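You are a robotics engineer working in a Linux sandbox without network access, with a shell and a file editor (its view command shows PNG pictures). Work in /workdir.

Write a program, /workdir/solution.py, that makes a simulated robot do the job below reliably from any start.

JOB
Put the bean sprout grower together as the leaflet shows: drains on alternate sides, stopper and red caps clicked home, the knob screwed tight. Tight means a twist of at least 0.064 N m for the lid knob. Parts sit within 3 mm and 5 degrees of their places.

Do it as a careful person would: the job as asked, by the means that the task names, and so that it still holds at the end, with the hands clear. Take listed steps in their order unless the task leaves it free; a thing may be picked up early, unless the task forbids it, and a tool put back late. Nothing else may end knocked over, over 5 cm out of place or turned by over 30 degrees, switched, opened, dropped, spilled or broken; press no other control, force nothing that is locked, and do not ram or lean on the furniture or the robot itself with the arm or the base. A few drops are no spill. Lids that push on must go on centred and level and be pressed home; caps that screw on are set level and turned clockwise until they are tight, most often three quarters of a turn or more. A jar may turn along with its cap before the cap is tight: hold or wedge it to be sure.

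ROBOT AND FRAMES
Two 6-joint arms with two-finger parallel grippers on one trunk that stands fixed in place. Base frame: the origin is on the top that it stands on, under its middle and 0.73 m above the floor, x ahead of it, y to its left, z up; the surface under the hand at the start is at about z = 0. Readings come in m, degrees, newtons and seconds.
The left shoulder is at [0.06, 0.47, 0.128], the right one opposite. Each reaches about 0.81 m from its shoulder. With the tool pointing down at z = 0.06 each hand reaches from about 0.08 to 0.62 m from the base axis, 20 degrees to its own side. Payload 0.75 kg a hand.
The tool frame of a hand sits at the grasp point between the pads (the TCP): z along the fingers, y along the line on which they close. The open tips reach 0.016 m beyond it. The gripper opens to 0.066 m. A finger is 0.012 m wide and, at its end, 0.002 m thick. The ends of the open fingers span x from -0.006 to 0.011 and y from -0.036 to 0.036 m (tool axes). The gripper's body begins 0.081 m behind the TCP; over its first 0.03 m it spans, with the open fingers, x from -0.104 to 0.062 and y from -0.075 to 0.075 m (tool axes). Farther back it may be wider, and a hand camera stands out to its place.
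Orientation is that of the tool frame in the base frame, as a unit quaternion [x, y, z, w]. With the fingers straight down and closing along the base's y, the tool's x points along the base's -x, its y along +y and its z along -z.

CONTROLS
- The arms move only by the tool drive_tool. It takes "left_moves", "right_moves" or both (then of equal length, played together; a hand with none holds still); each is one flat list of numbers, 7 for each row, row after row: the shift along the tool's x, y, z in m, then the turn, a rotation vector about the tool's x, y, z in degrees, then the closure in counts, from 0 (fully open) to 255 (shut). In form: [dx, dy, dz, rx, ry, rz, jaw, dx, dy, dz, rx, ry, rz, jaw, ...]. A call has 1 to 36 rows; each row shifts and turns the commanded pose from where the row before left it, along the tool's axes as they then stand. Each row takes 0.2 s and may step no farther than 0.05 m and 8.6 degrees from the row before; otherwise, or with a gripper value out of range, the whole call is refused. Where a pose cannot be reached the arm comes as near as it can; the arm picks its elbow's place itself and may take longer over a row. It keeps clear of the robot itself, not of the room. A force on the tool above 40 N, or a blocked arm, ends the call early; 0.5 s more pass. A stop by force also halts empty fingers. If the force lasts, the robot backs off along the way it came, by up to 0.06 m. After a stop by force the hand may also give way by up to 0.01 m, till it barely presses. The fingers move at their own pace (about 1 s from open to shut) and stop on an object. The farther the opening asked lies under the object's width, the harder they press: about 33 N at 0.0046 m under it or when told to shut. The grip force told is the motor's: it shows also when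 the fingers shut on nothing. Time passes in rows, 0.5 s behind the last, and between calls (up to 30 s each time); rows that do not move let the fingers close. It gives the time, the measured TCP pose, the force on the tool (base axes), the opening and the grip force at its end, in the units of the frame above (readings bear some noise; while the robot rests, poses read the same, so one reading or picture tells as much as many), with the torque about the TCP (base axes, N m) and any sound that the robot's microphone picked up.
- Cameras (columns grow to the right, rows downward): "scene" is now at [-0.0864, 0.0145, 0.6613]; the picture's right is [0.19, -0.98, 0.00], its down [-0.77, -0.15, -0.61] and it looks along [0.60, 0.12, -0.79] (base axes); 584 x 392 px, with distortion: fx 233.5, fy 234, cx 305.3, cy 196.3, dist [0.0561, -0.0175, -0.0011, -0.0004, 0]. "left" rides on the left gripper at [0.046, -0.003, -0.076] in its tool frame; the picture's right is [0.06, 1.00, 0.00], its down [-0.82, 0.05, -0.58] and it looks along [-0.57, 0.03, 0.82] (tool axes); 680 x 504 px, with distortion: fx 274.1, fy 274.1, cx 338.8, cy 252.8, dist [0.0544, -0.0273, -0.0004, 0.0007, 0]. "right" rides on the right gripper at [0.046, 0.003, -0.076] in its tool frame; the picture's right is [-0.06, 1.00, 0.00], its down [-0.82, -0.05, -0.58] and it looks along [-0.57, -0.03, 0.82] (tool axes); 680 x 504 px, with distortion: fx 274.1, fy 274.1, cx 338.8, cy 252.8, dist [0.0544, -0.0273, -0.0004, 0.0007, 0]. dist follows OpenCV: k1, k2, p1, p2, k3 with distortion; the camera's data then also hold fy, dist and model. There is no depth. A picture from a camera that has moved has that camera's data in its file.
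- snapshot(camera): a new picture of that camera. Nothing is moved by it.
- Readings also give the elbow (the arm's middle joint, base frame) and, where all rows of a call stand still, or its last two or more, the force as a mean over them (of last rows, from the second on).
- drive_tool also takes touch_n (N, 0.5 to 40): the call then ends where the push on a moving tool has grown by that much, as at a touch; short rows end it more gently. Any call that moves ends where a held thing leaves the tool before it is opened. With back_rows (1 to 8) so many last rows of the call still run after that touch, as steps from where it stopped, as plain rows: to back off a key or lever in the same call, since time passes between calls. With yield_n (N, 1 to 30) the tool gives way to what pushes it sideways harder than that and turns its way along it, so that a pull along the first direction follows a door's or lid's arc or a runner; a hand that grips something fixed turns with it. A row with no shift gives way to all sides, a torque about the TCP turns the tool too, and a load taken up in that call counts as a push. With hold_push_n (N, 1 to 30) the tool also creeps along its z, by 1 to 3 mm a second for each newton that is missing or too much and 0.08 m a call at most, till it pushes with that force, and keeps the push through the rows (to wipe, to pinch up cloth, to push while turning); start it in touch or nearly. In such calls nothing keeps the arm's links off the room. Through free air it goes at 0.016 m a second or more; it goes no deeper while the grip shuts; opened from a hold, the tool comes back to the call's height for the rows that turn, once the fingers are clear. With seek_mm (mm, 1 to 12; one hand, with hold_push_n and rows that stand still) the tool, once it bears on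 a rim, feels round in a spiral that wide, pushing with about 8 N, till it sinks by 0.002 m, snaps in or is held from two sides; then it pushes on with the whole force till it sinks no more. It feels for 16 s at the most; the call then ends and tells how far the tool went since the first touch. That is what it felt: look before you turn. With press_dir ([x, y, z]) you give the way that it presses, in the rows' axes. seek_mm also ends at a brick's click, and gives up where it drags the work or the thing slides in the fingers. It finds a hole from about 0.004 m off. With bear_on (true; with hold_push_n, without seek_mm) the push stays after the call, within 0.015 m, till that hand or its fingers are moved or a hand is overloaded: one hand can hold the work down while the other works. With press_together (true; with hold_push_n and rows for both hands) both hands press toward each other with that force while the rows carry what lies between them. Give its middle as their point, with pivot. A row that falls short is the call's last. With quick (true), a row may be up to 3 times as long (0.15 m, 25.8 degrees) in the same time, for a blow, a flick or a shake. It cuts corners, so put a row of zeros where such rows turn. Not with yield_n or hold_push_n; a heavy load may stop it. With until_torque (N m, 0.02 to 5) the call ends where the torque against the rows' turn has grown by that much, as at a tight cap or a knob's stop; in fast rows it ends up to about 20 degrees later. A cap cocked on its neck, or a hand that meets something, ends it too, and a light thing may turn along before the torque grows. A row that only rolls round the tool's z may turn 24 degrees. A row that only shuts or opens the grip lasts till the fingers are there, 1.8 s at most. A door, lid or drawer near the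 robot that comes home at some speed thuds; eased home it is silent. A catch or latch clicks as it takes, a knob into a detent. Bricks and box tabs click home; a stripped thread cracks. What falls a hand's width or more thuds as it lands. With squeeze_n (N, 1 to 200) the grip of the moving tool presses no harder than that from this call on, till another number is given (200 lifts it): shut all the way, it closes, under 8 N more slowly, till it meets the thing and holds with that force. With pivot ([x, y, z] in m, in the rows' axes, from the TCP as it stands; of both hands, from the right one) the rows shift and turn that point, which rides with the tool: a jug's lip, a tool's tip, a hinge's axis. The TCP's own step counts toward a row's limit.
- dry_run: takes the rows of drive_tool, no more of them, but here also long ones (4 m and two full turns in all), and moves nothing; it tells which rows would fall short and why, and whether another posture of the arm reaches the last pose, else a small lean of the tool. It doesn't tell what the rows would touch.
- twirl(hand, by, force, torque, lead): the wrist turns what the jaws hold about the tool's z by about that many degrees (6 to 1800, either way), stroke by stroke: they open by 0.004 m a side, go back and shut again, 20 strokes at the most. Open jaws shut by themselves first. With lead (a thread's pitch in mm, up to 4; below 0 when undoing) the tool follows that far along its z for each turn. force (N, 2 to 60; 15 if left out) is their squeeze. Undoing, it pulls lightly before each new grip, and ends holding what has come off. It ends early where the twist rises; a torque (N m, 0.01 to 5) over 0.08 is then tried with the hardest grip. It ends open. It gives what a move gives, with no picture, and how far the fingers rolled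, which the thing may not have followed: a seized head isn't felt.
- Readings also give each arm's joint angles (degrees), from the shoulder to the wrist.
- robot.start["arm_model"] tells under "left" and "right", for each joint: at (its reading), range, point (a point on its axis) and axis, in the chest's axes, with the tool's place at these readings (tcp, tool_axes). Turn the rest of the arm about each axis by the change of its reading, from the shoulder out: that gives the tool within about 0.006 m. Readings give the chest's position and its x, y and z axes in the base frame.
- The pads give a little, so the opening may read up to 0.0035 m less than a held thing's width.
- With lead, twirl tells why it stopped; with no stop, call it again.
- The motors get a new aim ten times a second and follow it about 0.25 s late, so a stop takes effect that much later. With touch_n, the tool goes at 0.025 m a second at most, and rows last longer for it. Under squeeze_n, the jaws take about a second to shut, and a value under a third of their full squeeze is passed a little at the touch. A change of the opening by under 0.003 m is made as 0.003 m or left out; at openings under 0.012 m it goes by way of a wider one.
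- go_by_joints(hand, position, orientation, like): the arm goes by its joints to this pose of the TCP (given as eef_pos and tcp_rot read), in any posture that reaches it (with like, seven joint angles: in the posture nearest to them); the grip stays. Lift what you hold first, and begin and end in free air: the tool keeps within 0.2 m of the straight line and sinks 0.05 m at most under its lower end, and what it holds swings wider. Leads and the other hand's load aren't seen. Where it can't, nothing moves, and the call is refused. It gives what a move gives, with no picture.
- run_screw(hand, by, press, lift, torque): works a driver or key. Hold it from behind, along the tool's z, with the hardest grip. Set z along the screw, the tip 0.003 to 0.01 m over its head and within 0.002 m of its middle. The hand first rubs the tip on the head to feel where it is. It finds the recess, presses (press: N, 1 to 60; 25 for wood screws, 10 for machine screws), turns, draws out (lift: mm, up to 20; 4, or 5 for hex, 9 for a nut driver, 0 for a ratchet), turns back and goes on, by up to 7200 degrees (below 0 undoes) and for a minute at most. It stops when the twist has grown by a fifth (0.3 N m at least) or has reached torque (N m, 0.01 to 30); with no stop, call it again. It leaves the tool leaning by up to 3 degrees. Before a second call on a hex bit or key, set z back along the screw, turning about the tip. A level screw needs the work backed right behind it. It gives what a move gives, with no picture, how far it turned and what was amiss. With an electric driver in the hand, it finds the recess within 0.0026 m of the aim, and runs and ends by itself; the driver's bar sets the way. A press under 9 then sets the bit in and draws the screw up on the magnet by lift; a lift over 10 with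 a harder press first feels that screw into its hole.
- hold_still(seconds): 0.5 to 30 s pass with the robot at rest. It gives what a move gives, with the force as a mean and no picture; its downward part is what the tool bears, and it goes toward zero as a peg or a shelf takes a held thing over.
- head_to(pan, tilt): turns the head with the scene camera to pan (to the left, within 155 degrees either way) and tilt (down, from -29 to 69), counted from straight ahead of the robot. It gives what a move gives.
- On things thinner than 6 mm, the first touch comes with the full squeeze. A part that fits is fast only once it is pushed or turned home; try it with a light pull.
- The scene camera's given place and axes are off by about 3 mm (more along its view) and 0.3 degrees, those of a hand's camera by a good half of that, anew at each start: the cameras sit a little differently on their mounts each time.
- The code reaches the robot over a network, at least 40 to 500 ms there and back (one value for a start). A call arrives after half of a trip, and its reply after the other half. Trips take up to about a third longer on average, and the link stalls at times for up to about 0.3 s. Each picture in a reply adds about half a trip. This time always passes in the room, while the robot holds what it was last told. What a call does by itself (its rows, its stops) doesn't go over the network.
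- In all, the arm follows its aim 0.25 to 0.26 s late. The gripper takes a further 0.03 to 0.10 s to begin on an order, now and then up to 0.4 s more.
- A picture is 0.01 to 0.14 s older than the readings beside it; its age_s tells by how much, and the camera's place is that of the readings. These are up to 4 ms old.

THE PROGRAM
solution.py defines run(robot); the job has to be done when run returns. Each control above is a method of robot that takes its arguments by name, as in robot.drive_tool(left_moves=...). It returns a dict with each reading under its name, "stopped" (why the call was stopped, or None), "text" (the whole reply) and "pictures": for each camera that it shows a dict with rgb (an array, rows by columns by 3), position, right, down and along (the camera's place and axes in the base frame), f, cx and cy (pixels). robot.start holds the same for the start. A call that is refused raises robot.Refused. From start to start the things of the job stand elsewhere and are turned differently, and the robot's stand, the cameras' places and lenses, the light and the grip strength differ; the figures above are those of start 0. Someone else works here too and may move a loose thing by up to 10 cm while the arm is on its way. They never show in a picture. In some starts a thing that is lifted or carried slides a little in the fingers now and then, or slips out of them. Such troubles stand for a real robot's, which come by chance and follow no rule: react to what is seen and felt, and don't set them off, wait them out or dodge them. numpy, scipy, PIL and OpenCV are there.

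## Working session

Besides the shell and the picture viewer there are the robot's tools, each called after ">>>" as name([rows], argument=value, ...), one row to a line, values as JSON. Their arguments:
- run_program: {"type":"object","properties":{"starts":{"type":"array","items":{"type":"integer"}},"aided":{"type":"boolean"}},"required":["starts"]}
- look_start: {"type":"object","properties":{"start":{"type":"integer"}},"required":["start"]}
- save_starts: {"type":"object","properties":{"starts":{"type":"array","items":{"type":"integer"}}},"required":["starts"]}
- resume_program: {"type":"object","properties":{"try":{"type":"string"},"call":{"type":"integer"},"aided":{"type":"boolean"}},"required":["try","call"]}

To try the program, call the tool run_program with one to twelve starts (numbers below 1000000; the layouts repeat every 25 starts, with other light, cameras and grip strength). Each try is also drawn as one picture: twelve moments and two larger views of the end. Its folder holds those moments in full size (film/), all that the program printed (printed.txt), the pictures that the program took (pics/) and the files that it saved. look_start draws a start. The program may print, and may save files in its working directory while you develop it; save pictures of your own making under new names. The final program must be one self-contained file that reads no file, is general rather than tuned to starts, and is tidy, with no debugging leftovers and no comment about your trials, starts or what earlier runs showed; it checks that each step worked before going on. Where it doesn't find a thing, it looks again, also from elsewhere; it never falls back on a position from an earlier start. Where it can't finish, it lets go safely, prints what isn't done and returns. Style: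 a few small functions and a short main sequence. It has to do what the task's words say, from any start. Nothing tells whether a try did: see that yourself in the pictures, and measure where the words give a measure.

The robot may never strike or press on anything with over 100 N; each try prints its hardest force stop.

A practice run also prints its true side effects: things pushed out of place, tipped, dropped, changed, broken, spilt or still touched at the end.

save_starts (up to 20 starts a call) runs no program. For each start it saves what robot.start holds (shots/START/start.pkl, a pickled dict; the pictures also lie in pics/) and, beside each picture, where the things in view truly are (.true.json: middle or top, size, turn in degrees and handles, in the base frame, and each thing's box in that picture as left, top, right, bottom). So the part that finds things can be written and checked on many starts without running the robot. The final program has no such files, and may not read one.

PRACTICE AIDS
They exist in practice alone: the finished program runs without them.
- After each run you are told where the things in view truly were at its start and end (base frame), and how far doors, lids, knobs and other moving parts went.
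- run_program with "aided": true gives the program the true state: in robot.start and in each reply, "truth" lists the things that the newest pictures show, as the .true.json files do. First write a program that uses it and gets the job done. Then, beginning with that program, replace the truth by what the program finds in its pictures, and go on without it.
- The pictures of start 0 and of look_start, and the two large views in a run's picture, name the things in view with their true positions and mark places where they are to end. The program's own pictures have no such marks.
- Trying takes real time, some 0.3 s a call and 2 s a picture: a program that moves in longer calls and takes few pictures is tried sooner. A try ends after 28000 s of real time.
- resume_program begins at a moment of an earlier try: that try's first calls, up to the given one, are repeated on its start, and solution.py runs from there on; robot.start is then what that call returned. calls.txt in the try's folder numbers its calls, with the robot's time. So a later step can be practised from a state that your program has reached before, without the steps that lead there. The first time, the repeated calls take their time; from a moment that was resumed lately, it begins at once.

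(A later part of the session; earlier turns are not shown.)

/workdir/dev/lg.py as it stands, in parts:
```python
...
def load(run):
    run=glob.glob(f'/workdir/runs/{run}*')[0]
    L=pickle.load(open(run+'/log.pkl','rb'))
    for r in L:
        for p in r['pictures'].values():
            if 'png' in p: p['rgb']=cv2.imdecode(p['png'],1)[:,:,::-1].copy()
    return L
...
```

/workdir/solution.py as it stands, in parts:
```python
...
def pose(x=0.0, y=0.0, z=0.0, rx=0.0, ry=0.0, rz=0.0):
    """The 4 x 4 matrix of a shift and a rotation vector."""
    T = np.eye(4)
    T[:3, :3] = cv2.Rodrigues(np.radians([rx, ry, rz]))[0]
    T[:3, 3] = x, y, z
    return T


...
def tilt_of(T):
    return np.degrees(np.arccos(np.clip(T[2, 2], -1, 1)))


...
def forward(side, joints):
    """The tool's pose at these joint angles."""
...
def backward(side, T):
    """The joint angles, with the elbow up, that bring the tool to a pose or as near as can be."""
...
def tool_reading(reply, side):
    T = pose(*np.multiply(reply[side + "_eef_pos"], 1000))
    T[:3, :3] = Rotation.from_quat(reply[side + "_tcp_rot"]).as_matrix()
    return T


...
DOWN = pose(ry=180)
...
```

```bash
cd /workdir/runs/031_start317; sed -n 1,64p notes.txt | cut -c1-200; echo ...; sed -n 161,290p notes.txt | cut -c1-200
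```

```text
None
  travel left 10 cost 0.0 0.0
  travel right 10 cost 0.0 0.0
  look left 0.6
  travel left 19 cost 0.0 0.0
  look left 3.9
  travel left 34 cost 0.0 0.0
  look left 1.2
  travel left 8 cost 0.0 0.0
  look left 0.7
  travel left 7 cost 0.0 0.0
  travel left 20 cost 0.0 0.0
  look right 0.9
  travel right 13 cost 0.5 0.2
  look right 1.1
  travel right 11 cost 0.1 0.0
  look right 1.6
  travel right 12 cost 0.0 0.0
  look right 0.8
  travel right 14 cost 0.0 0.0
  travel right 20 cost 0.0 0.0
spot [200. -18.   0.   0.   0. -90.]
  shift green tray [  85. -180.    0.    0.    0.  -90.] 8.845037231441971
plan 20.0 right [141.71  44.11   0.     0.     0.   -70.11] grip 180.0 0.0 place 0.0
  look right 1.4
  travel right 19 cost 0.0 0.0
  find green tray [-1.43  1.61 -1.02  0.3  -0.08 -0.43] share 0.89 count 153 score 0.71
  pipe marks {0: 101, 90: 4, 180: 8, 270: 6}
plan 20.004524445920797 right [142.73  46.    -1.02   0.21  -0.25 -70.55] grip 180.0 0.0 place 0.0
  travel right 21 cost 0.0 0.0
  find green tray [ 1.75  0.46 -0.77  0.43  0.25 -0.13] share 1.00 count 89 score 0.71
   # 33 drive_tool stopped in row 3 (right hand): the force on the tool passed its limit at 46 N (the readings are from after the stop); the commanded pose is now the measured one ['stopped in row 3 (
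  travel right 12 cost 0.0 0.0
spot [200. -18.   0.   0.   0. -90.]
  shift green tray [  85. -180.    0.    0.    0.  -90.] 8.853947975690906
plan 22.347318252336322 right [143.75  44.5   -0.77   0.53  -0.05 -70.68] grip 90.0 0.0 place 0.0
  travel right 11 cost 0.0 0.0
  find green tray [-2.5   0.03  0.95  0.    0.05  0.39] share 0.01 count 1 score -0.00
  travel right 11 cost 0.0 0.0
  look left 1.1
  travel left 8 cost 0.0 0.0
  hunted green tray [162.4  126.01  -0.1    0.08   0.09   1.93] score 0.83
plan 22.347318252336322 right [162.4  126.01   0.     0.     0.   -88.07] grip 90.0 0.0 place 0.0
  travel left 8 cost 0.0 0.0
  look right 1.8
  travel right 18 cost 0.0 0.0
  find green tray [-1.08  1.94 -0.71  0.43 -0.15 -0.34] share 0.98 count 162 score 0.81
  pipe marks {0: 92, 90: 5, 180: 8, 270: 6}
plan 22.347318252336322 right [164.3  127.16  -0.71   0.23  -0.45 -88.4 ] grip 90.0 0.0 place 0.0
  travel right 7 cost 0.0 0.0
  find green tray [ 0.13 -0.63 -0.49  0.82 -0.23 -0.3 ] share 0.99 count 83 score 0.78
  at grip [-0.47 -0.94  1.48  0.21 -0.07  0.13]
  closed 2.1
  travel right 14 cost 0.0 0.0
  travel right 14 cost 0.0 0.0
spot [200. -18.   0.   0.   0. -90.]
plan 12.106927974589224 left [312.42 -62.94   0.     0.     0.   -89.76] grip -90.00000000000001 0.0 place 0.0
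  travel left 18 cost 0.0 0.0
  find basin [-0.84 -0.23 -0.13 -0.25  0.08 -0.05] share 0.97 count 161 score 0.57
  at grip [ 0.01 -0.45  1.31  0.22  0.06 -0.18]
  closed 8.8
  drawn [201.11 -13.86   3.39   0.8    1.24 -89.17] [4.6, -12.0, -9.4] <197 -15 30 yaw -89 tilt 2>
  find basin [ 0.28  0.47 -0.29 -0.46  0.12  0.14] share 0.97 count 145 score 0.68
===== stopper 71
...
===== green tray 173
plan 19.828114812881854 right [  84.13 -176.79    0.     -0.     -0.    -90.11] grip -90.00000000000001 0.0 place 180.0
  travel right 14 cost 0.0 0.0
  find green tray [ 0.36  2.62 -0.95  0.26 -0.35 -0.37] share 1.00 count 89 score 0.77
  at grip [-0.18 -0.87  0.36  0.04  0.26 -0.11]
  closed 2.1
  travel right 27 cost 0.0 0.0
  look left 1.9
  travel left 8 cost 0.0 0.0
  find green tray [-0.3   0.37  1.06  0.33 -0.09  0.3 ] share 1.00 count 154 score 0.72
  travel right 5 cost 0.0 0.0
  find green tray [-2.53 -1.12  1.22  0.52  0.85  0.53] share 0.86 count 152 score 0.62
    aim [-2.98 -1.03 -0.01  0.79  0.89  0.6 ] gap 7.2
    aim [ 0.55  0.3   0.    1.57  0.06 -0.34] gap 7.1
    aim [-1.06 -3.   -0.02 -0.71  0.24 -0.42] gap 6.2
    aim [-0.17  0.44  0.   -0.03 -0.06  0.25] gap 6.8
  find green tray [ 0.11 -0.31  0.02 -0.13  0.02 -0.02] share 0.89 count 157 score 0.66
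  landing [-0.06  0.13  0.   -0.16 -0.04  0.23] <197 -16 122 yaw 91 tilt 1>
  find green tray [ 0.7  -0.14  1.27  0.05 -0.86 -0.26] share 0.74 count 131 score 0.41
  sunk [-0.03  0.39 -0.03  0.2  -0.06 -0.17] [-0.74  0.53 -1.29  0.15  0.8   0.1 ] <197 -16 109 yaw 91 tilt 0>
  find green tray [ 0.04  0.29 -0.03  0.13 -0.06 -0.19] share 0.84 count 154 score 0.48
  sits [ 0.04  0.29 -0.03  0.13 -0.06 -0.19] <197 -16 109 yaw 91 tilt 0>
  travel left 8 cost 0.0 0.0
===== mesh 195
plan 20.0 right [ 423.79 -212.71    0.     -0.     -0.    -93.89] grip 0.0 0.0 place 0.0
  travel right 16 cost 0.0 0.0
  find mesh [-0.33 -1.29  1.99  0.36 -0.25 -0.25] share 0.95 count 109 score 0.73
  at grip [-0.54 -0.76  0.9   0.27 -0.11 -0.16]
  closed 4.8
  travel right 23 cost 0.0 0.0
  look left 5.6
  travel left 9 cost 0.0 0.0
  find green tray [-0.13  2.61 -0.95  0.54 -0.57 -0.51] share 0.89 count 156 score 0.30
  travel right 5 cost 0.0 0.0
  find mesh [-1.19 -0.27  1.3   0.23  0.73 -0.11] share 0.85 count 94 score 0.52
  landing [-0.9   0.14  0.23  0.12  1.05  0.11] <196 -16 163 yaw 91 tilt 15>
  down [ 0.03 -2.18  3.82 -0.83 -0.19 -0.4 ]
  find mesh [-0.81 -1.21  1.32 -0.77  1.96  0.22] share 0.82 count 46 score 0.16
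  sits [-0.81 -1.21  1.32 -0.77  1.96  0.22] <198 -16 107 yaw 91 tilt 0>
  find mesh [ 1.27 -2.93  0.51 -0.11 -0.3  -0.1 ] share 0.84 count 66 score 0.27
  sits [ 1.27 -2.93  0.51 -0.11 -0.3  -0.1 ] <198 -16 107 yaw 91 tilt 0>
  travel left 9 cost 0.0 0.0
===== cap 213
plan 12.5 right [ 415.29 -123.62    0.     -0.     -0.    -90.  ] grip 0.0 0.0 place 0.0
  travel right 28 cost 0.0 0.0
  find cap [ 0.57 -0.31 -0.08  0.14 -0.15 -0.  ] share 1.00 count 70 score 0.71
  at grip [-1.49  0.62  0.2   0.08 -0.25 -0.52]
  closed 16.9
  travel right 29 cost 0.0 0.0
  find cap [-0.13  0.95  0.5  -0.05 -0.35 -0.  ] share 0.97 count 58 score 0.51
  find green tray [ 1.26 -2.53 -0.78  0.2  -0.32  0.35] share 0.81 count 60 score 0.50
  find green tray [-0.87 -0.27 -0.65  0.23 -0.07 -0.16] share 0.71 count 40 score 0.47
    aim [-1.6  -0.92  0.01 -0.67  0.01  0.23] gap 9.9
    aim [ 0.11 -1.51  0.01 -0.78 -0.29  0.23] gap 9.4
    aim [ 0.46 -1.28  0.   -0.7  -0.38  0.23] gap 9.3
    aim [ 0.36 -1.28  0.   -0.71 -0.4   0.23] gap 9.1
    aim [ 0.19 -1.11  0.   -0.55 -0.26  0.23] gap 8.9
  landing [-0.05 -0.77  0.   -0.49 -0.4   0.22]
  dab [-0.26  0.03  4.76] [-1.7, -7.2, -1.5]
  sunk [ 0.88  0.41  0.47 -0.1  -0.17 -0.25]
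  push [ 1.07  0.36  0.42 -0.19 -0.57 -0.25] [0.3, 1.8, 14.6]
  push [ 1.15  0.36  0.34 -0.2  -0.73 -0.26] [0.6, -0.2, 17.0]
   # 234 drive_tool None ['heard: snap']
  push [ 1.48  0.16 -0.61 -0.37 -1.22 -0.19] [-0.3, -0.5, 18.7]
===== green tray 237
plan 26.049448609277682 left [167.01 294.43   0.     0.     0.   -83.01] grip 0.0 4.999999999999992 place 180.0
  travel right 10 cost 0.0 0.0
  look left 1.0
  travel left 13 cost 0.0 0.0
  find green tray [ 1.14  0.38  1.08 -0.05  0.1   0.29] share 0.95 count 166 score 0.78
  pipe marks {0: 85, 90: 11, 180: 15, 270: 10}
plan 25.545184911149192 left [167.53 293.34   1.08   0.03   0.12 -82.71] grip 0.0 4.999999999999992 place 180.0
  travel left 17 cost 0.0 0.0
  find green tray [ 0.28  0.26  1.16 -0.04 -0.17  0.02] share 1.00 count 87 score 0.82
  at grip [-0.18 -0.71 -1.41  0.1  -0.36 -0.06]
  closed 2.1
  travel left 7 cost 0.0 0.0
  look right 2.4
  travel right 8 cost 0.0 0.0
  find green tray [ 1.62  1.67 -0.58 -0.32  1.26 -0.24] share 0.90 count 133 score 0.30
  travel left 7 cost 0.0 0.0
  find green tray [-0.8  -3.25 -0.55 -0.01 -0.16  0.05] share 0.80 count 143 score 0.26
    aim [ 1.43 -2.32 -0.02  0.5  -0.75  0.41] gap 1.3
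    aim [-0.52  0.21  0.01  1.2  -0.54  0.28] gap 0.2
  find green tray [-0.16 -0.46  0.46 -0.18  1.05  0.34] share 0.80 count 141 score 0.27
    aim [-0.69 -0.26  0.02  1.    0.56  0.63] gap 0.6
    aim [ 1.36  0.73 -0.03  1.25  0.03  0.33] gap 1.0
    aim [ 1.23  0.18 -0.03  1.16 -0.02  0.16] gap 1.4
    aim [ 0.81  0.84 -0.02  1.41  0.06  0.01] gap 1.4
    aim [ 1.22 -3.7  -0.01  0.04 -0.06 -0.38] gap 3.6
  find green tray [ 0.48  1.   -1.22  0.86 -0.89 -0.25] share 0.81 count 141 score 0.25
    aim [ 1.86 -1.69 -0.03  0.85 -0.98 -0.64] gap 5.1
    aim [ 0.98  1.58 -0.03  1.56 -0.58  0.18] gap 4.6
    aim [-0.53 -2.02  0.02  0.13  0.    0.01] gap -0.3
    aim [ 1.94  1.78 -0.05  0.91 -0.65 -0.1 ] gap -1.2
    aim [ 2.03  1.17 -0.05  0.74 -0.63 -0.11] gap -0.9
  landing [ 0.38  0.39 -0.01  0.47  0.13 -0.08] <197 -15 153 yaw -89 tilt 1>
  find green tray [-0.2  -0.21  0.62 -0.14  0.88 -0.09] share 0.74 count 127 score 0.19
  sunk [ 0.72  0.29  0.3  -0.11  1.47 -0.17] [ 0.92  0.5  -0.32  0.03  0.59 -0.08] <197 -16 147 yaw -89 tilt 0>
  find green tray [ 0.44  0.31 -0.18  0.02  1.57 -0.15] share 0.84 count 167 score 0.28
  sits [ 0.44  0.31 -0.18  0.02  1.57 -0.15] <197 -16 147 yaw -89 tilt 0>
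  travel right 8 cost 0.0 0.0
===== mesh 271
plan 31.497668783713713 right [ 258.55 -415.85    0.      0.      0.    -86.25] grip 180.0 0.0 place 0.0
  travel left 10 cost 0.0 0.0
  travel right 9 cost 0.0 0.0
  find mesh [-1.2  -1.04  1.45  0.23 -0.04 -0.04] share 0.89 count 110 score 0.65
  at grip [-0.48  0.06 -0.5   0.22 -0.3  -0.36]
  closed 4.8
  travel right 13 cost 0.0 0.0
  look left 5.5
  travel left 9 cost 0.0 0.0
  find green tray [ 2.15 -0.38 -0.94 -0.6   0.65 -0.39] share 0.81 count 142 score 0.25
  travel right 5 cost 0.0 0.0
  find mesh [ 0.14 -0.14  2.59 -0.5  -0.59  0.67] share 0.85 count 86 score 0.54
    aim [ 1.8  -3.11  0.44 -0.73 -1.38  0.41] gap 13.6
    aim [ 2.67  1.78  0.72  1.04 -0.46 -0.13] gap 6.1
    aim [ 0.58  0.84  0.16  0.82  0.16 -0.08] gap 5.7
    aim [ 0.57  0.82  0.16  0.75  0.26 -0.1 ] gap 5.5
    aim [ 0.58  0.72  0.16  0.76  0.27 -0.1 ] gap 5.4
  find mesh [ 0.02 -0.69 -0.22 -0.3   0.06 -0.36] share 0.92 count 91 score 0.58
  landing [ 0.57  0.02  0.15  0.47  0.36 -0.45] <197 -16 197 yaw -90 tilt 16>
  down [ 0.4   0.75  4.73  1.13  0.32 -0.29]
  find mesh [ 2.87 -0.04  1.85  0.84 -0.33 -0.97] share 0.91 count 42 score 0.23
  sits [ 2.87 -0.04  1.85  0.84 -0.33 -0.97] <197 -17 145 yaw -90 tilt 0>
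  travel left 8 cost 0.0 0.0
===== cap 294
plan 19.1787415291186 left [428.72  52.05   0.    -0.    -0.   -90.  ] grip 0.0 10.000000000000012 place 0.0
  travel right 9 cost 0.0 0.0
  travel left 10 cost 0.0 0.0
```

View /workdir/runs/031_start317/film.png

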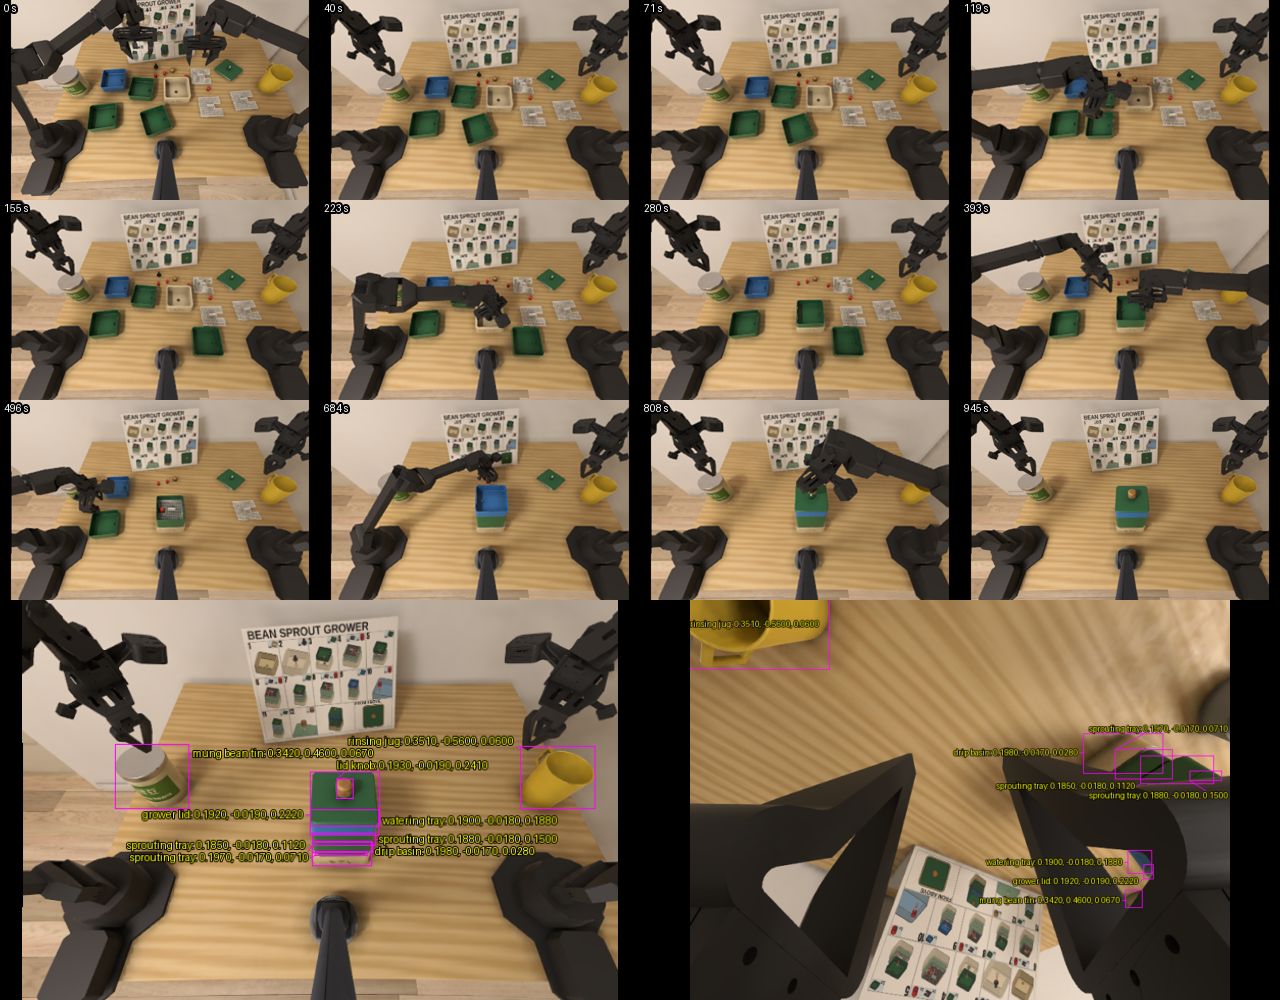

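```bash
cd /workdir/dev; cat > tr.py <<'E'
import sys,pickle,glob,numpy as np
# tr.py RUN START name a z : truth of things near the stack by call
L=pickle.load(open(glob.glob(f'/workdir/runs/{sys.argv[1]}_start{sys.argv[2]}')[0]+'/log.pkl','rb'))
name=sys.argv[3]; a,z=int(sys.argv[4]),int(sys.argv[5]); last=None
for r in L[a:z]:
    t=[(*(np.array(t['centre'])*1e3).round().astype(int).tolist(),round(t['yaw']),round(t['tilt'])) for t in r.get('truth',[]) if name in t['name']]
    if t!=last and 'truth' in r: print(r['n'],r['call'],r.get('time_s'),t)
    last=t if 'truth' in r else last
E
python3 tr.py 031 317 sprouting 300 480 | cut -c1-200; sed -n 311,405p ../runs/031_start317/notes.txt | cut -c1-170
```

```text
300 drive_tool 589.4 [(197, -17, 109, 91, 0), (197, -17, 147, -89, 0), (197, -16, 71, -89, 0)]
363 drive_tool 700.0 [(197, -16, 109, 91, 0), (197, -17, 147, -89, 0), (197, -16, 71, -89, 0)]
364 drive_tool 701.1 [(197, -16, 109, 91, 0), (197, -16, 147, -89, 0), (197, -16, 71, -89, 0)]
370 drive_tool 708.8 [(197, -16, 109, 91, 0), (197, -17, 147, -89, 0), (197, -16, 71, -89, 0)]
371 drive_tool 710.0 [(197, -17, 109, 91, 0), (197, -17, 147, -89, 0), (197, -16, 71, -89, 0)]
432 drive_tool 834.1 [(197, -17, 109, 91, 0), (197, -16, 147, -89, 0), (197, -16, 71, -89, 0)]
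441 drive_tool 852.0 [(197, -16, 109, 91, 0), (197, -16, 147, -89, 0), (197, -16, 71, -89, 0)]
452 drive_tool 882.5 [(197, -16, 109, 91, 0), (197, -17, 147, -89, 0), (197, -16, 71, -89, 0)]
453 drive_tool 889.5 [(197, -17, 109, 91, 0), (197, -17, 147, -90, 0), (197, -16, 71, -89, 0)]
464 drive_tool 917.9 [(198, -17, 109, 89, 0), (198, -17, 147, -91, 0), (198, -17, 71, -90, 0)]
471 drive_tool 932.3 [(198, -16, 109, 89, 0), (198, -17, 147, -91, 0), (198, -17, 71, -90, 0)]
472 drive_tool 933.7 [(198, -16, 109, 89, 0), (198, -16, 147, -92, 0), (198, -17, 71, -90, 0)]
474 drive_tool 936.8 [(198, -17, 109, 89, 0), (198, -16, 147, -92, 0), (198, -17, 71, -90, 0)]
476 drive_tool 945.1 [(185, -18, 112, 90, 3), (188, -18, 150, -90, 3), (197, -17, 71, -90, 0)]
===== blue tray 328
plan 20.0 left [388.04 278.17   0.     0.     0.   -86.37] grip -90.0 0.0 place 180.0
  look left 1.7
  travel left 23 cost 0.0 0.0
  find blue tray [ 0.3   0.52  1.21 -0.02 -0.06  0.02] share 0.99 count 163 score 0.81
  pipe marks {0: 108, 90: 10, 180: 13, 270: 13}
plan 20.0 left [388.58 277.9    1.21  -0.06  -0.03 -86.35] grip -90.0 0.0 place 180.0
  travel left 33 cost 0.0 0.0
  find blue tray [-0.36 -0.02  0.85 -0.36  0.03  0.16] share 0.93 count 85 score 0.74
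  at grip [ 0.26 -0.15 -1.06 -0.21  0.14  0.11]
  closed 2.1
  travel left 33 cost 0.0 0.0
  look right 1.6
  travel right 7 cost 0.0 0.0
  find green tray [-0.1   0.07 -0.6   0.43 -0.24 -0.4 ] share 0.86 count 126 score 0.34
  travel left 5 cost 0.0 0.0
  find blue tray [-0.44  1.06 -0.38 -0.12  0.12 -0.28] share 0.83 count 161 score 0.45
  landing [-0.11 -0.36 -0.   -0.45  0.18 -0.24] <197 -16 199 yaw 90 tilt 1>
  find blue tray [-0.31  0.2   0.55  0.08  0.46  0.01] share 0.99 count 136 score 0.48
  sunk [-0.66 -0.38  0.13 -0.02  0.05 -0.3 ] [-0.34 -0.58 -0.41 -0.11 -0.42 -0.31] <197 -18 185 yaw 91 tilt 0>
  find blue tray [-0.97 -0.44  0.22 -0.01  0.29 -0.27] share 0.96 count 137 score 0.50
  sits [-0.97 -0.44  0.22 -0.01  0.29 -0.27] <197 -18 185 yaw 91 tilt 0>
  travel right 7 cost 0.0 0.0
===== cap 348
plan 22.255477665379775 left [443.9   -0.33   0.     0.     0.   -90.  ] grip 45.0 10.000000000000012 place 135.0
  travel left 16 cost 0.0 0.0
  find cap [-0.14 -0.08 -0.44  0.05 -0.1  -0.  ] share 1.00 count 70 score 0.75
  at grip [-0.31 -0.48  1.76 -0.08 -0.25  0.01]
  closed 16.400000000000002
  travel left 14 cost 0.0 0.0
  find cap [ 1.56 -0.14 -0.74 -0.14 -0.75  0.  ] share 1.00 count 55 score 0.67
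  find blue tray [-1.08 -0.21 -0.09 -0.06  0.09  0.11] share 0.93 count 127 score 0.74
  find blue tray [-0.02 -0.34 -0.05 -0.03  0.19  0.04] share 0.97 count 117 score 0.78
    aim [-0.88  1.52 -0.    0.1   0.11 -0.08] gap 9.9
    aim [ 0.13  0.37 -0.   -0.11 -0.26  0.13] gap 9.5
  landing [ 0.13  0.37 -0.   -0.11 -0.26  0.13]
  dab [-1.77  0.58  6.26] [-2.5, 7.9, -2.5]
  sunk [-0.63 -0.55 -0.04 -0.14  0.12  0.07]
  push [-0.16  0.21  0.07  0.09 -0.11  0.08] [0.6, -3.0, 6.5]
  push [ 0.03  0.45 -0.24  0.44 -0.33  0.1 ] [1.5, -5.1, 14.4]
  push [ 0.08  0.84 -0.35  0.79 -0.56  0.12] [1.2, -3.5, 15.7]
   # 373 drive_tool None ['heard: snap']
  push [-0.23  0.79 -1.46  1.25 -0.78  0.16] [1.7, -2.8, 18.0]
===== lid 376
plan 21.10484692730756 right [ 465.57 -384.2     0.      0.      0.    -48.7 ] grip 165.0 4.999999999999992 place 180.0
  travel left 9 cost 0.0 0.0
  travel right 13 cost 0.0 0.0
  find lid [-1.14 -1.26  0.92 -0.43 -0.32 -0.31] share 0.99 count 77 score 0.72
  at grip [-1.82  0.41  0.89 -0.15 -0.28  0.18]
  closed 22.700000000000003
  travel right 15 cost 0.0 0.0
  look left 5.8
  travel left 21 cost 0.0 0.0
  find blue tray [ 0.09 -0.37 -0.73  0.02  0.01  0.21] share 1.00 count 154 score 0.81
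  travel right 6 cost 0.0 0.0
  find lid [ 2.49  0.63  0.09  0.06  0.23 -0.86] share 1.00 count 93 score 0.79
    aim [ 3.43  1.   -0.    0.64  0.07 -1.44] gap 5.3
    aim [ 1.4   1.53  0.    0.61 -0.1  -0.77] gap 11.6
    aim [-2.18  3.01  0.    0.87  0.61 -0.54] gap 12.3
    aim [-0.53  0.14  0.    0.26  0.17 -0.19] gap 11.8
  find lid [-0.02  0.05  0.55 -0.03  0.08  0.01] share 0.98 count 90 score 0.76
  landing [-0.63  0.22  0.    0.22  0.18 -0.18] <197 -19 237 yaw -89 tilt 2>
  find lid [-0.14 -0.12 -0.61  0.15  0.27  0.24] share 1.00 count 78 score 0.78
  sunk [-0.52  0.2   1.1   0.05 -0.31  0.05] [-0.38  0.32  1.72 -0.1  -0.58 -0.19] <197 -16 220 yaw -89 tilt 1>
  find lid [-0.03  0.01  0.2  -0.18  0.22 -0.17] share 1.00 count 110 score 0.79
  sits [-0.03  0.01  0.2  -0.18  0.22 -0.17] <197 -17 219 yaw -89 tilt 0>
  travel left 22 cost 0.0 0.0
===== knob 403
plan 17.8671846534259 right [464.96 -46.63   0.    -0.    -0.   -90.  ] grip 0.0 10.000000000000012 place -45.000000000000014
  travel right 29 cost 0.0 0.0
  find knob [ 0.7   1.25  0.26  0.18 -0.14 -0.  ] share 0.97 count 68 score 0.50
  at grip [ 0.64 -0.03 -1.71 -0.08  0.03 -0.03]
  closed 28.400000000000002
  travel right 47 cost 0.0 0.0
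  find knob [ 0.01  1.37  0.57 -0.01 -0.59 -0.  ] share 0.91 count 60 score 0.33
  find lid [-2.82  0.18 -0.98  0.21 -0.04 -0.32] share 1.00 count 77 score 0.70
  find lid [ 0.12 -0.11 -0.56  0.34 -0.08 -0.04] share 1.00 count 56 score 0.79
    aim [-1.24 -1.21  0.   -0.21  0.51 -0.38] gap 12.2
    aim [-2.14  1.25 -0.01  0.44  0.85 -0.52] gap 12.3
    aim [-1.81  0.98 -0.01  0.38  0.71 -0.87] gap 12.5
    aim [-0.36 -1.55  0.01 -0.28  0.39 -0.73] gap 12.3
    aim [-1.4   1.03 -0.01  0.51  0.58 -0.89] gap 12.0
  landing [-0.45  1.59 -0.01  0.65  0.11 -1.4 ]
  dab [ 1.08 -0.32  4.67] [-1.4, -4.5, -1.7]
  sunk [-0.04 -0.1   3.29 -0.28  0.89 -0.03]
  twisted 287.5930045288601 26.700000000000003 [201.78 -14.3  241.16] <198 -17 240 yaw -49 tilt 0>
  twisted 575.0821499733014 28.8 [201.79 -14.01 248.25] <198 -15 239 yaw 25 tilt 0>
  twisted 858.7002234885838 28.400000000000002 [201.28 -16.81 250.61] <197 -18 241 yaw 101 tilt 0>
   # 464 drive_tool stopped in row 26 (right hand): the torque grew by the amount asked; the commanded pose is now the measured one ['stopped in row 26 (right hand): the 
  twisted 1087.4333283870055 28.400000000000002 [200.96 -15.71 251.17] <198 -17 241 yaw -124 tilt 2>
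   # 472 drive_tool stopped in row 4 (right hand): the torque grew by the amount asked; the commanded pose is now the measured one ['stopped in row 4 (right hand): the to
  tight 1.5582128310060739 [0.19, -0.19, -0.06] <198 -16 238 yaw -126 tilt 0>
  travel right 24 cost 4.8 0.0
```

```bash
cd /workdir/dev; cat > /tmp/p.py <<'E'
import sys,pickle,glob,numpy as np
sys.path.insert(0,'/workdir'); 
import os; os.chdir('/tmp')
from solution import *
L=pickle.load(open(glob.glob(f'/workdir/runs/{sys.argv[1]}_start{sys.argv[2]}')[0]+'/log.pkl','rb'))
side=sys.argv[3]
for n in range(int(sys.argv[4]),int(sys.argv[5])):
    r=L[n]
    if side+'_eef_pos' not in r: continue
    print(n,r['call'],np.array(r[side+'_eef_pos'])*1e3,r[side+'_joint angles'],r[side+'_contact_force'],r[side+'_grip_width'])
    k=side+'_moves'
    if n+1<len(L) and k in L[n+1]['kw'] and len(sys.argv)>6:
        T=forward(side,L[n+1]['state']['arms'][side][1]) if 0 else tool_reading(r,side)
        for row in np.reshape(L[n+1]['kw'][k],(-1,7)):
            T=T@pose(*row[:3]*1e3,*row[3:6]); print('      ',T[:3,3],'tilt %.0f'%tilt_of(T@DOWN),backward(side,T))
E
python3 /tmp/p.py 031 317 right 472 477 1
```

```text
472 drive_tool [203.6 -22.2 247.6] [72.6, 26.6, 0.0, 48.5, -0.9, 106.9, -143.6] [-2.8, -7.8, -4.8] 0.0283
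       [203.86 -21.29 250.78] tilt 2 [  72.63   26.76   47.42   -1.02  107.56 -143.29]
473 drive_tool [203.6 -21.8 251.3] [72.6, 26.6, 0.0, 47.7, -0.9, 107.3, -143.7] [-3.3, -9.8, -6.8] 0.0283
       [203.6 -21.8 251.3] tilt 2 [  72.58   26.41   47.88   -0.85  107.24 -143.55]
474 drive_tool [203.9 -22.  251.5] [72.6, 26.6, 0.0, 47.7, -1.0, 107.4, -143.7] [-1.7, -3.9, -3.0] 0.0403
       [204.44 -20.06 262.53] tilt 2 [  72.56   28.52   42.13   -0.92  111.2  -143.58]
       [204.31 -20.24 274.85] tilt 2 [  72.56   30.21   36.7    -0.91  114.93 -143.58]
       [204.12 -20.49 287.1 ] tilt 2 [  72.56   32.71   29.69   -0.91  119.44 -143.57]
       [205.88 -14.19 265.86] tilt 6 [  72.58   38.15   24.47   -0.93  123.21 -143.56]
       [205.88 -14.19 265.86] tilt 6 [  72.58   38.15   24.47   -0.93  123.21 -143.56]
475 drive_tool [206.6 -11.7 268.6] [72.6, 40.9, 0.0, 18.8, -1.1, 125.8, -143.8] [-2.8, -8.1, -3.0] 0.0403
       [211.25 -39.51 284.55] tilt 4 [  71.     28.61   37.53   -0.92  117.99 -137.55]
       [214.44 -66.87 288.82] tilt 4 [  69.42   20.95   49.25   -0.9   113.78 -131.32]
       [217.3  -94.22 293.05] tilt 4 [  67.67   14.77   57.82   -0.83  111.25 -125.27]
       [ 220.22 -121.68  297.25] tilt 4 [  65.7     9.33   64.7    -0.82  109.66 -119.44]
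       [ 223.03 -149.13  301.45] tilt 4 [  63.49    4.38   70.45   -0.8   108.72 -113.86]
       [ 225.73 -176.57  305.63] tilt 3 [  60.99   -0.2    75.32   -0.79  108.29 -108.58]
       [ 229.53 -204.53  309.83] tilt 3 [  58.14   -4.47   79.46   -1.17  108.23 -103.64]
       [ 231.79 -232.18  314.04] tilt 3 [ 54.9   -8.44  82.95  -1.15 108.66 -99.1 ]
       [ 234.4  -259.73  318.23] tilt 3 [ 51.19 -12.11  85.85  -1.25 109.29 -95.03]
       [ 236.75 -287.11  322.43] tilt 3 [ 46.94 -15.45  88.2   -1.3  110.15 -91.51]
       [ 239.   -314.39  326.63] tilt 3 [ 42.07 -18.42  90.01  -1.36 111.17 -88.61]
       [ 239.   -314.39  326.63] tilt 3 [ 42.07 -18.42  90.01  -1.36 111.17 -88.61]
       [ 241.99 -318.09  323.85] tilt 3 [ 40.92 -18.72  90.82  -1.35 110.48 -81.96]
       [ 244.88 -321.88  321.08] tilt 3 [ 39.77 -18.99  91.6   -1.35 109.83 -75.31]
       [ 246.92 -324.61  318.29] tilt 2 [ 38.62 -19.25  92.37  -0.93 109.18 -68.67]
       [ 249.82 -328.38  315.52] tilt 2 [ 37.46 -19.48  93.11  -0.92 108.53 -62.03]
       [ 252.73 -332.15  312.76] tilt 2 [ 36.31 -19.68  93.84  -0.91 107.88 -55.39]
       [ 255.5  -335.72  309.98] tilt 2 [ 35.15 -19.87  94.54  -0.83 107.23 -48.74]
       [ 258.41 -339.49  307.22] tilt 2 [ 34.   -20.04  95.22  -0.82 106.57 -42.1 ]
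       [ 261.33 -343.26  304.45] tilt 2 [ 32.85 -20.18  95.88  -0.82 105.91 -35.45]
       [ 264.11 -346.82  301.68] tilt 2 [ 31.71 -20.3   96.53  -0.74 105.26 -28.8 ]
       [ 267.03 -350.59  298.92] tilt 2 [ 30.57 -20.4   97.15  -0.73 104.59 -22.14]
       [ 269.96 -354.36  296.15] tilt 1 [ 29.43 -20.47  97.75  -0.72 103.93 -15.48]
       [ 269.96 -354.36  296.15] tilt 1 [ 29.43 -20.47  97.75  -0.72 103.93 -15.48]
476 drive_tool [ 269.  -355.8  292.2] [28.8, -20.6, 0.0, 98.6, -0.1, 103.6, -16.3] [5.4, 3.2, 3.5] 0.0403
```

```bash
cd /workdir/dev; python3 /tmp/p.py 031 317 right 31 35 1 | tail -32 | cut -c1-170; python3 tr.py 031 317 sprouting 0 50 | cut -c1-200; python3 mont.py 2>&1 | tail -3; cat mont.py | head -30
```

```text
       [202.64  60.18  51.58] tilt 1 [ 75.28  44.89  54.06  -0.93  81.5  -34.15]
       [202.64  60.18  51.58] tilt 1 [ 75.28  44.89  54.06  -0.93  81.5  -34.15]
32 drive_tool [204.2  61.5  56.6] [75.2, 44.6, 0.0, 53.7, -1.1, 81.5, -34.1] [-1.6, -5.6, 33.2] 0.0204
       [204.25  61.85  63.2 ] tilt 1 [ 75.21  43.74  53.94  -1.07  81.47 -34.02]
       [203.84  59.98  51.38] tilt 1 [ 75.2   44.92  54.03  -1.07  81.49 -34.34]
       [203.84  59.98  51.38] tilt 1 [ 75.2   44.92  54.03  -1.07  81.49 -34.34]
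33 drive_tool [204.1  59.6  56.4] [75.2, 44.7, 0.0, 53.7, -1.1, 82.0, -34.0] [1.5, 7.4, 4.5] 0.0207
       [210.23  17.44  77.06] tilt 1 [ 73.29  34.33  68.17  -1.09  77.96 -29.37]
       [215.65 -20.9   97.66] tilt 1 [ 71.33  26.25  77.81  -1.09  76.57 -25.49]
       [221.39 -59.13 118.23] tilt 1 [ 69.07  18.84  85.52  -1.16  76.47 -21.92]
       [226.74 -97.51 138.77] tilt 2 [ 66.44  11.87  91.73  -1.16  77.53 -18.72]
       [ 232.25 -135.33  159.3 ] tilt 2 [ 63.37   5.29  96.63  -1.16  79.39 -15.97]
       [ 237.76 -172.99  179.83] tilt 2 [ 59.77  -0.88 100.31  -1.16  82.06 -13.77]
       [ 242.23 -209.81  200.37] tilt 2 [ 55.51  -6.58 102.82  -0.82  85.43 -12.22]
       [ 247.7  -247.06  220.99] tilt 2 [ 50.47 -11.66 104.15  -0.82  89.35 -11.45]
       [ 252.88 -283.89  241.69] tilt 2 [ 44.52 -15.96 104.32  -0.73  93.67 -11.94]
       [ 261.88 -317.87  270.68] tilt 1 [ 37.57 -19.3  101.7   -0.73  98.2  -13.07]
       [ 267.02 -355.24  291.48] tilt 1 [ 29.6  -21.49  99.5   -0.73 102.77 -15.21]
       [ 267.02 -355.24  291.48] tilt 1 [ 29.6  -21.49  99.5   -0.73 102.77 -15.21]
34 drive_tool [ 266.4 -356.5  287.6] [28.6, -21.5, 0.0, 100.3, 0.2, 102.5, -16.0] [1.2, 0.3, -2.9] 0.0208
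       [ 261.79 -339.53  267.95] tilt 3 [ 32.57 -20.35 103.15   0.38  99.86 -10.45]
       [ 257.19 -322.57  248.31] tilt 4 [ 36.1  -18.62 105.5    0.85  97.26  -5.43]
       [ 246.14 -289.7   229.85] tilt 4 [ 43.55 -16.3  106.96   0.69  93.42   4.48]
       [ 235.24 -256.9   211.3 ] tilt 4 [ 50.17 -13.02 107.41   0.55  89.65  13.56]
       [ 228.63 -218.14  201.61] tilt 2 [ 55.92  -8.92 105.09   0.43  86.1   21.81]
       [ 217.68 -184.54  182.85] tilt 2 [ 60.9   -4.16 103.53   0.3   82.91  29.29]
       [ 206.75 -150.98  164.02] tilt 2 [ 65.2    1.13 100.97   0.18  80.21  36.08]
       [ 195.86 -117.47  145.13] tilt 2 [68.89  6.83 97.4   0.06 78.13 42.29]
       [184.99 -83.99 126.19] tilt 2 [72.09 12.87 92.81 -0.06 76.73 48.  ]
       [174.16 -50.54 107.22] tilt 2 [74.86 19.22 87.13 -0.19 76.1  53.29]
       [163.12 -18.14  88.27] tilt 3 [77.28 25.92 80.25 -0.32 76.63 58.23]
       [163.12 -18.14  88.27] tilt 3 [77.28 25.92 80.25 -0.32 76.63 58.23]
0 start 0.0 [(138, 45, 22, -71, 0), (165, 294, 22, -83, 0), (324, 121, 22, -96, 0)]
27 drive_tool 94.6 [(154, 127, 22, -85, 0), (165, 294, 22, -83, 0), (324, 121, 22, -96, 0)]
28 drive_tool 96.2 [(154, 130, 22, -85, 0), (165, 294, 22, -83, 0), (324, 121, 22, -96, 0)]
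29 drive_tool 98.6 [(155, 132, 22, -85, 0), (165, 294, 22, -83, 0), (324, 121, 22, -96, 0)]
30 drive_tool 100.1 [(155, 133, 22, -85, 0), (165, 294, 22, -83, 0), (324, 121, 22, -96, 0)]
31 drive_tool 101.5 [(156, 133, 22, -85, 1), (165, 294, 22, -83, 0), (324, 121, 22, -96, 0)]
32 drive_tool 102.9 [(156, 133, 25, -85, 3), (165, 294, 22, -83, 0), (324, 121, 22, -96, 0)]
33 drive_tool 104.3 [(156, 132, 28, -85, 7), (165, 294, 22, -83, 0), (324, 121, 22, -96, 0)]
34 drive_tool 107.6 [(159, 126, 22, -89, 0), (165, 294, 22, -83, 0), (324, 121, 22, -96, 0)]
    d=f'/workdir/runs/{sys.argv[1]}_start{sys.argv[2]}'; a,b=int(sys.argv[3]),int(sys.argv[4]); cam=sys.argv[5] if len(sys.argv)>5 else ''
                       ~~~~~~~~^^^
IndexError: list index out of range
import sys,glob,cv2,numpy as np
# mont.py RUN START from to [cam] [cols] [scale]
d=f'/workdir/runs/{sys.argv[1]}_start{sys.argv[2]}'; a,b=int(sys.argv[3]),int(sys.argv[4]); cam=sys.argv[5] if len(sys.argv)>5 else ''
cols=int(sys.argv[6]) if len(sys.argv)>6 else 4; sc=float(sys.argv[7]) if len(sys.argv)>7 else 0.5
T={int(l.split()[0]):l.split()[1] for l in open(d+'/calls.txt') if l.split()[0].isdigit()}
ims=[]
for f in sorted(glob.glob(d+'/pics/*.png')):
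    n,c=f.split('/')[-1][:-4].split('_'); n=int(n)
    if a<=n<=b and cam.strip('-') in c:
        im=cv2.resize(cv2.imread(f),(int(680*sc),int(504*sc)),interpolation=cv2.INTER_AREA); cv2.putText(im,f'{n} {c} {T.get(n)}',(4,14),0,0.5,(0,255,255),1); ims.append(im)
while len(ims)%cols: ims.append(ims[0]*0)
cv2.imwrite('/workdir/pics/a.png',np.vstack([np.hstack(ims[i:i+cols]) for i in range(0,len(ims),cols)])); print(len(ims))
```

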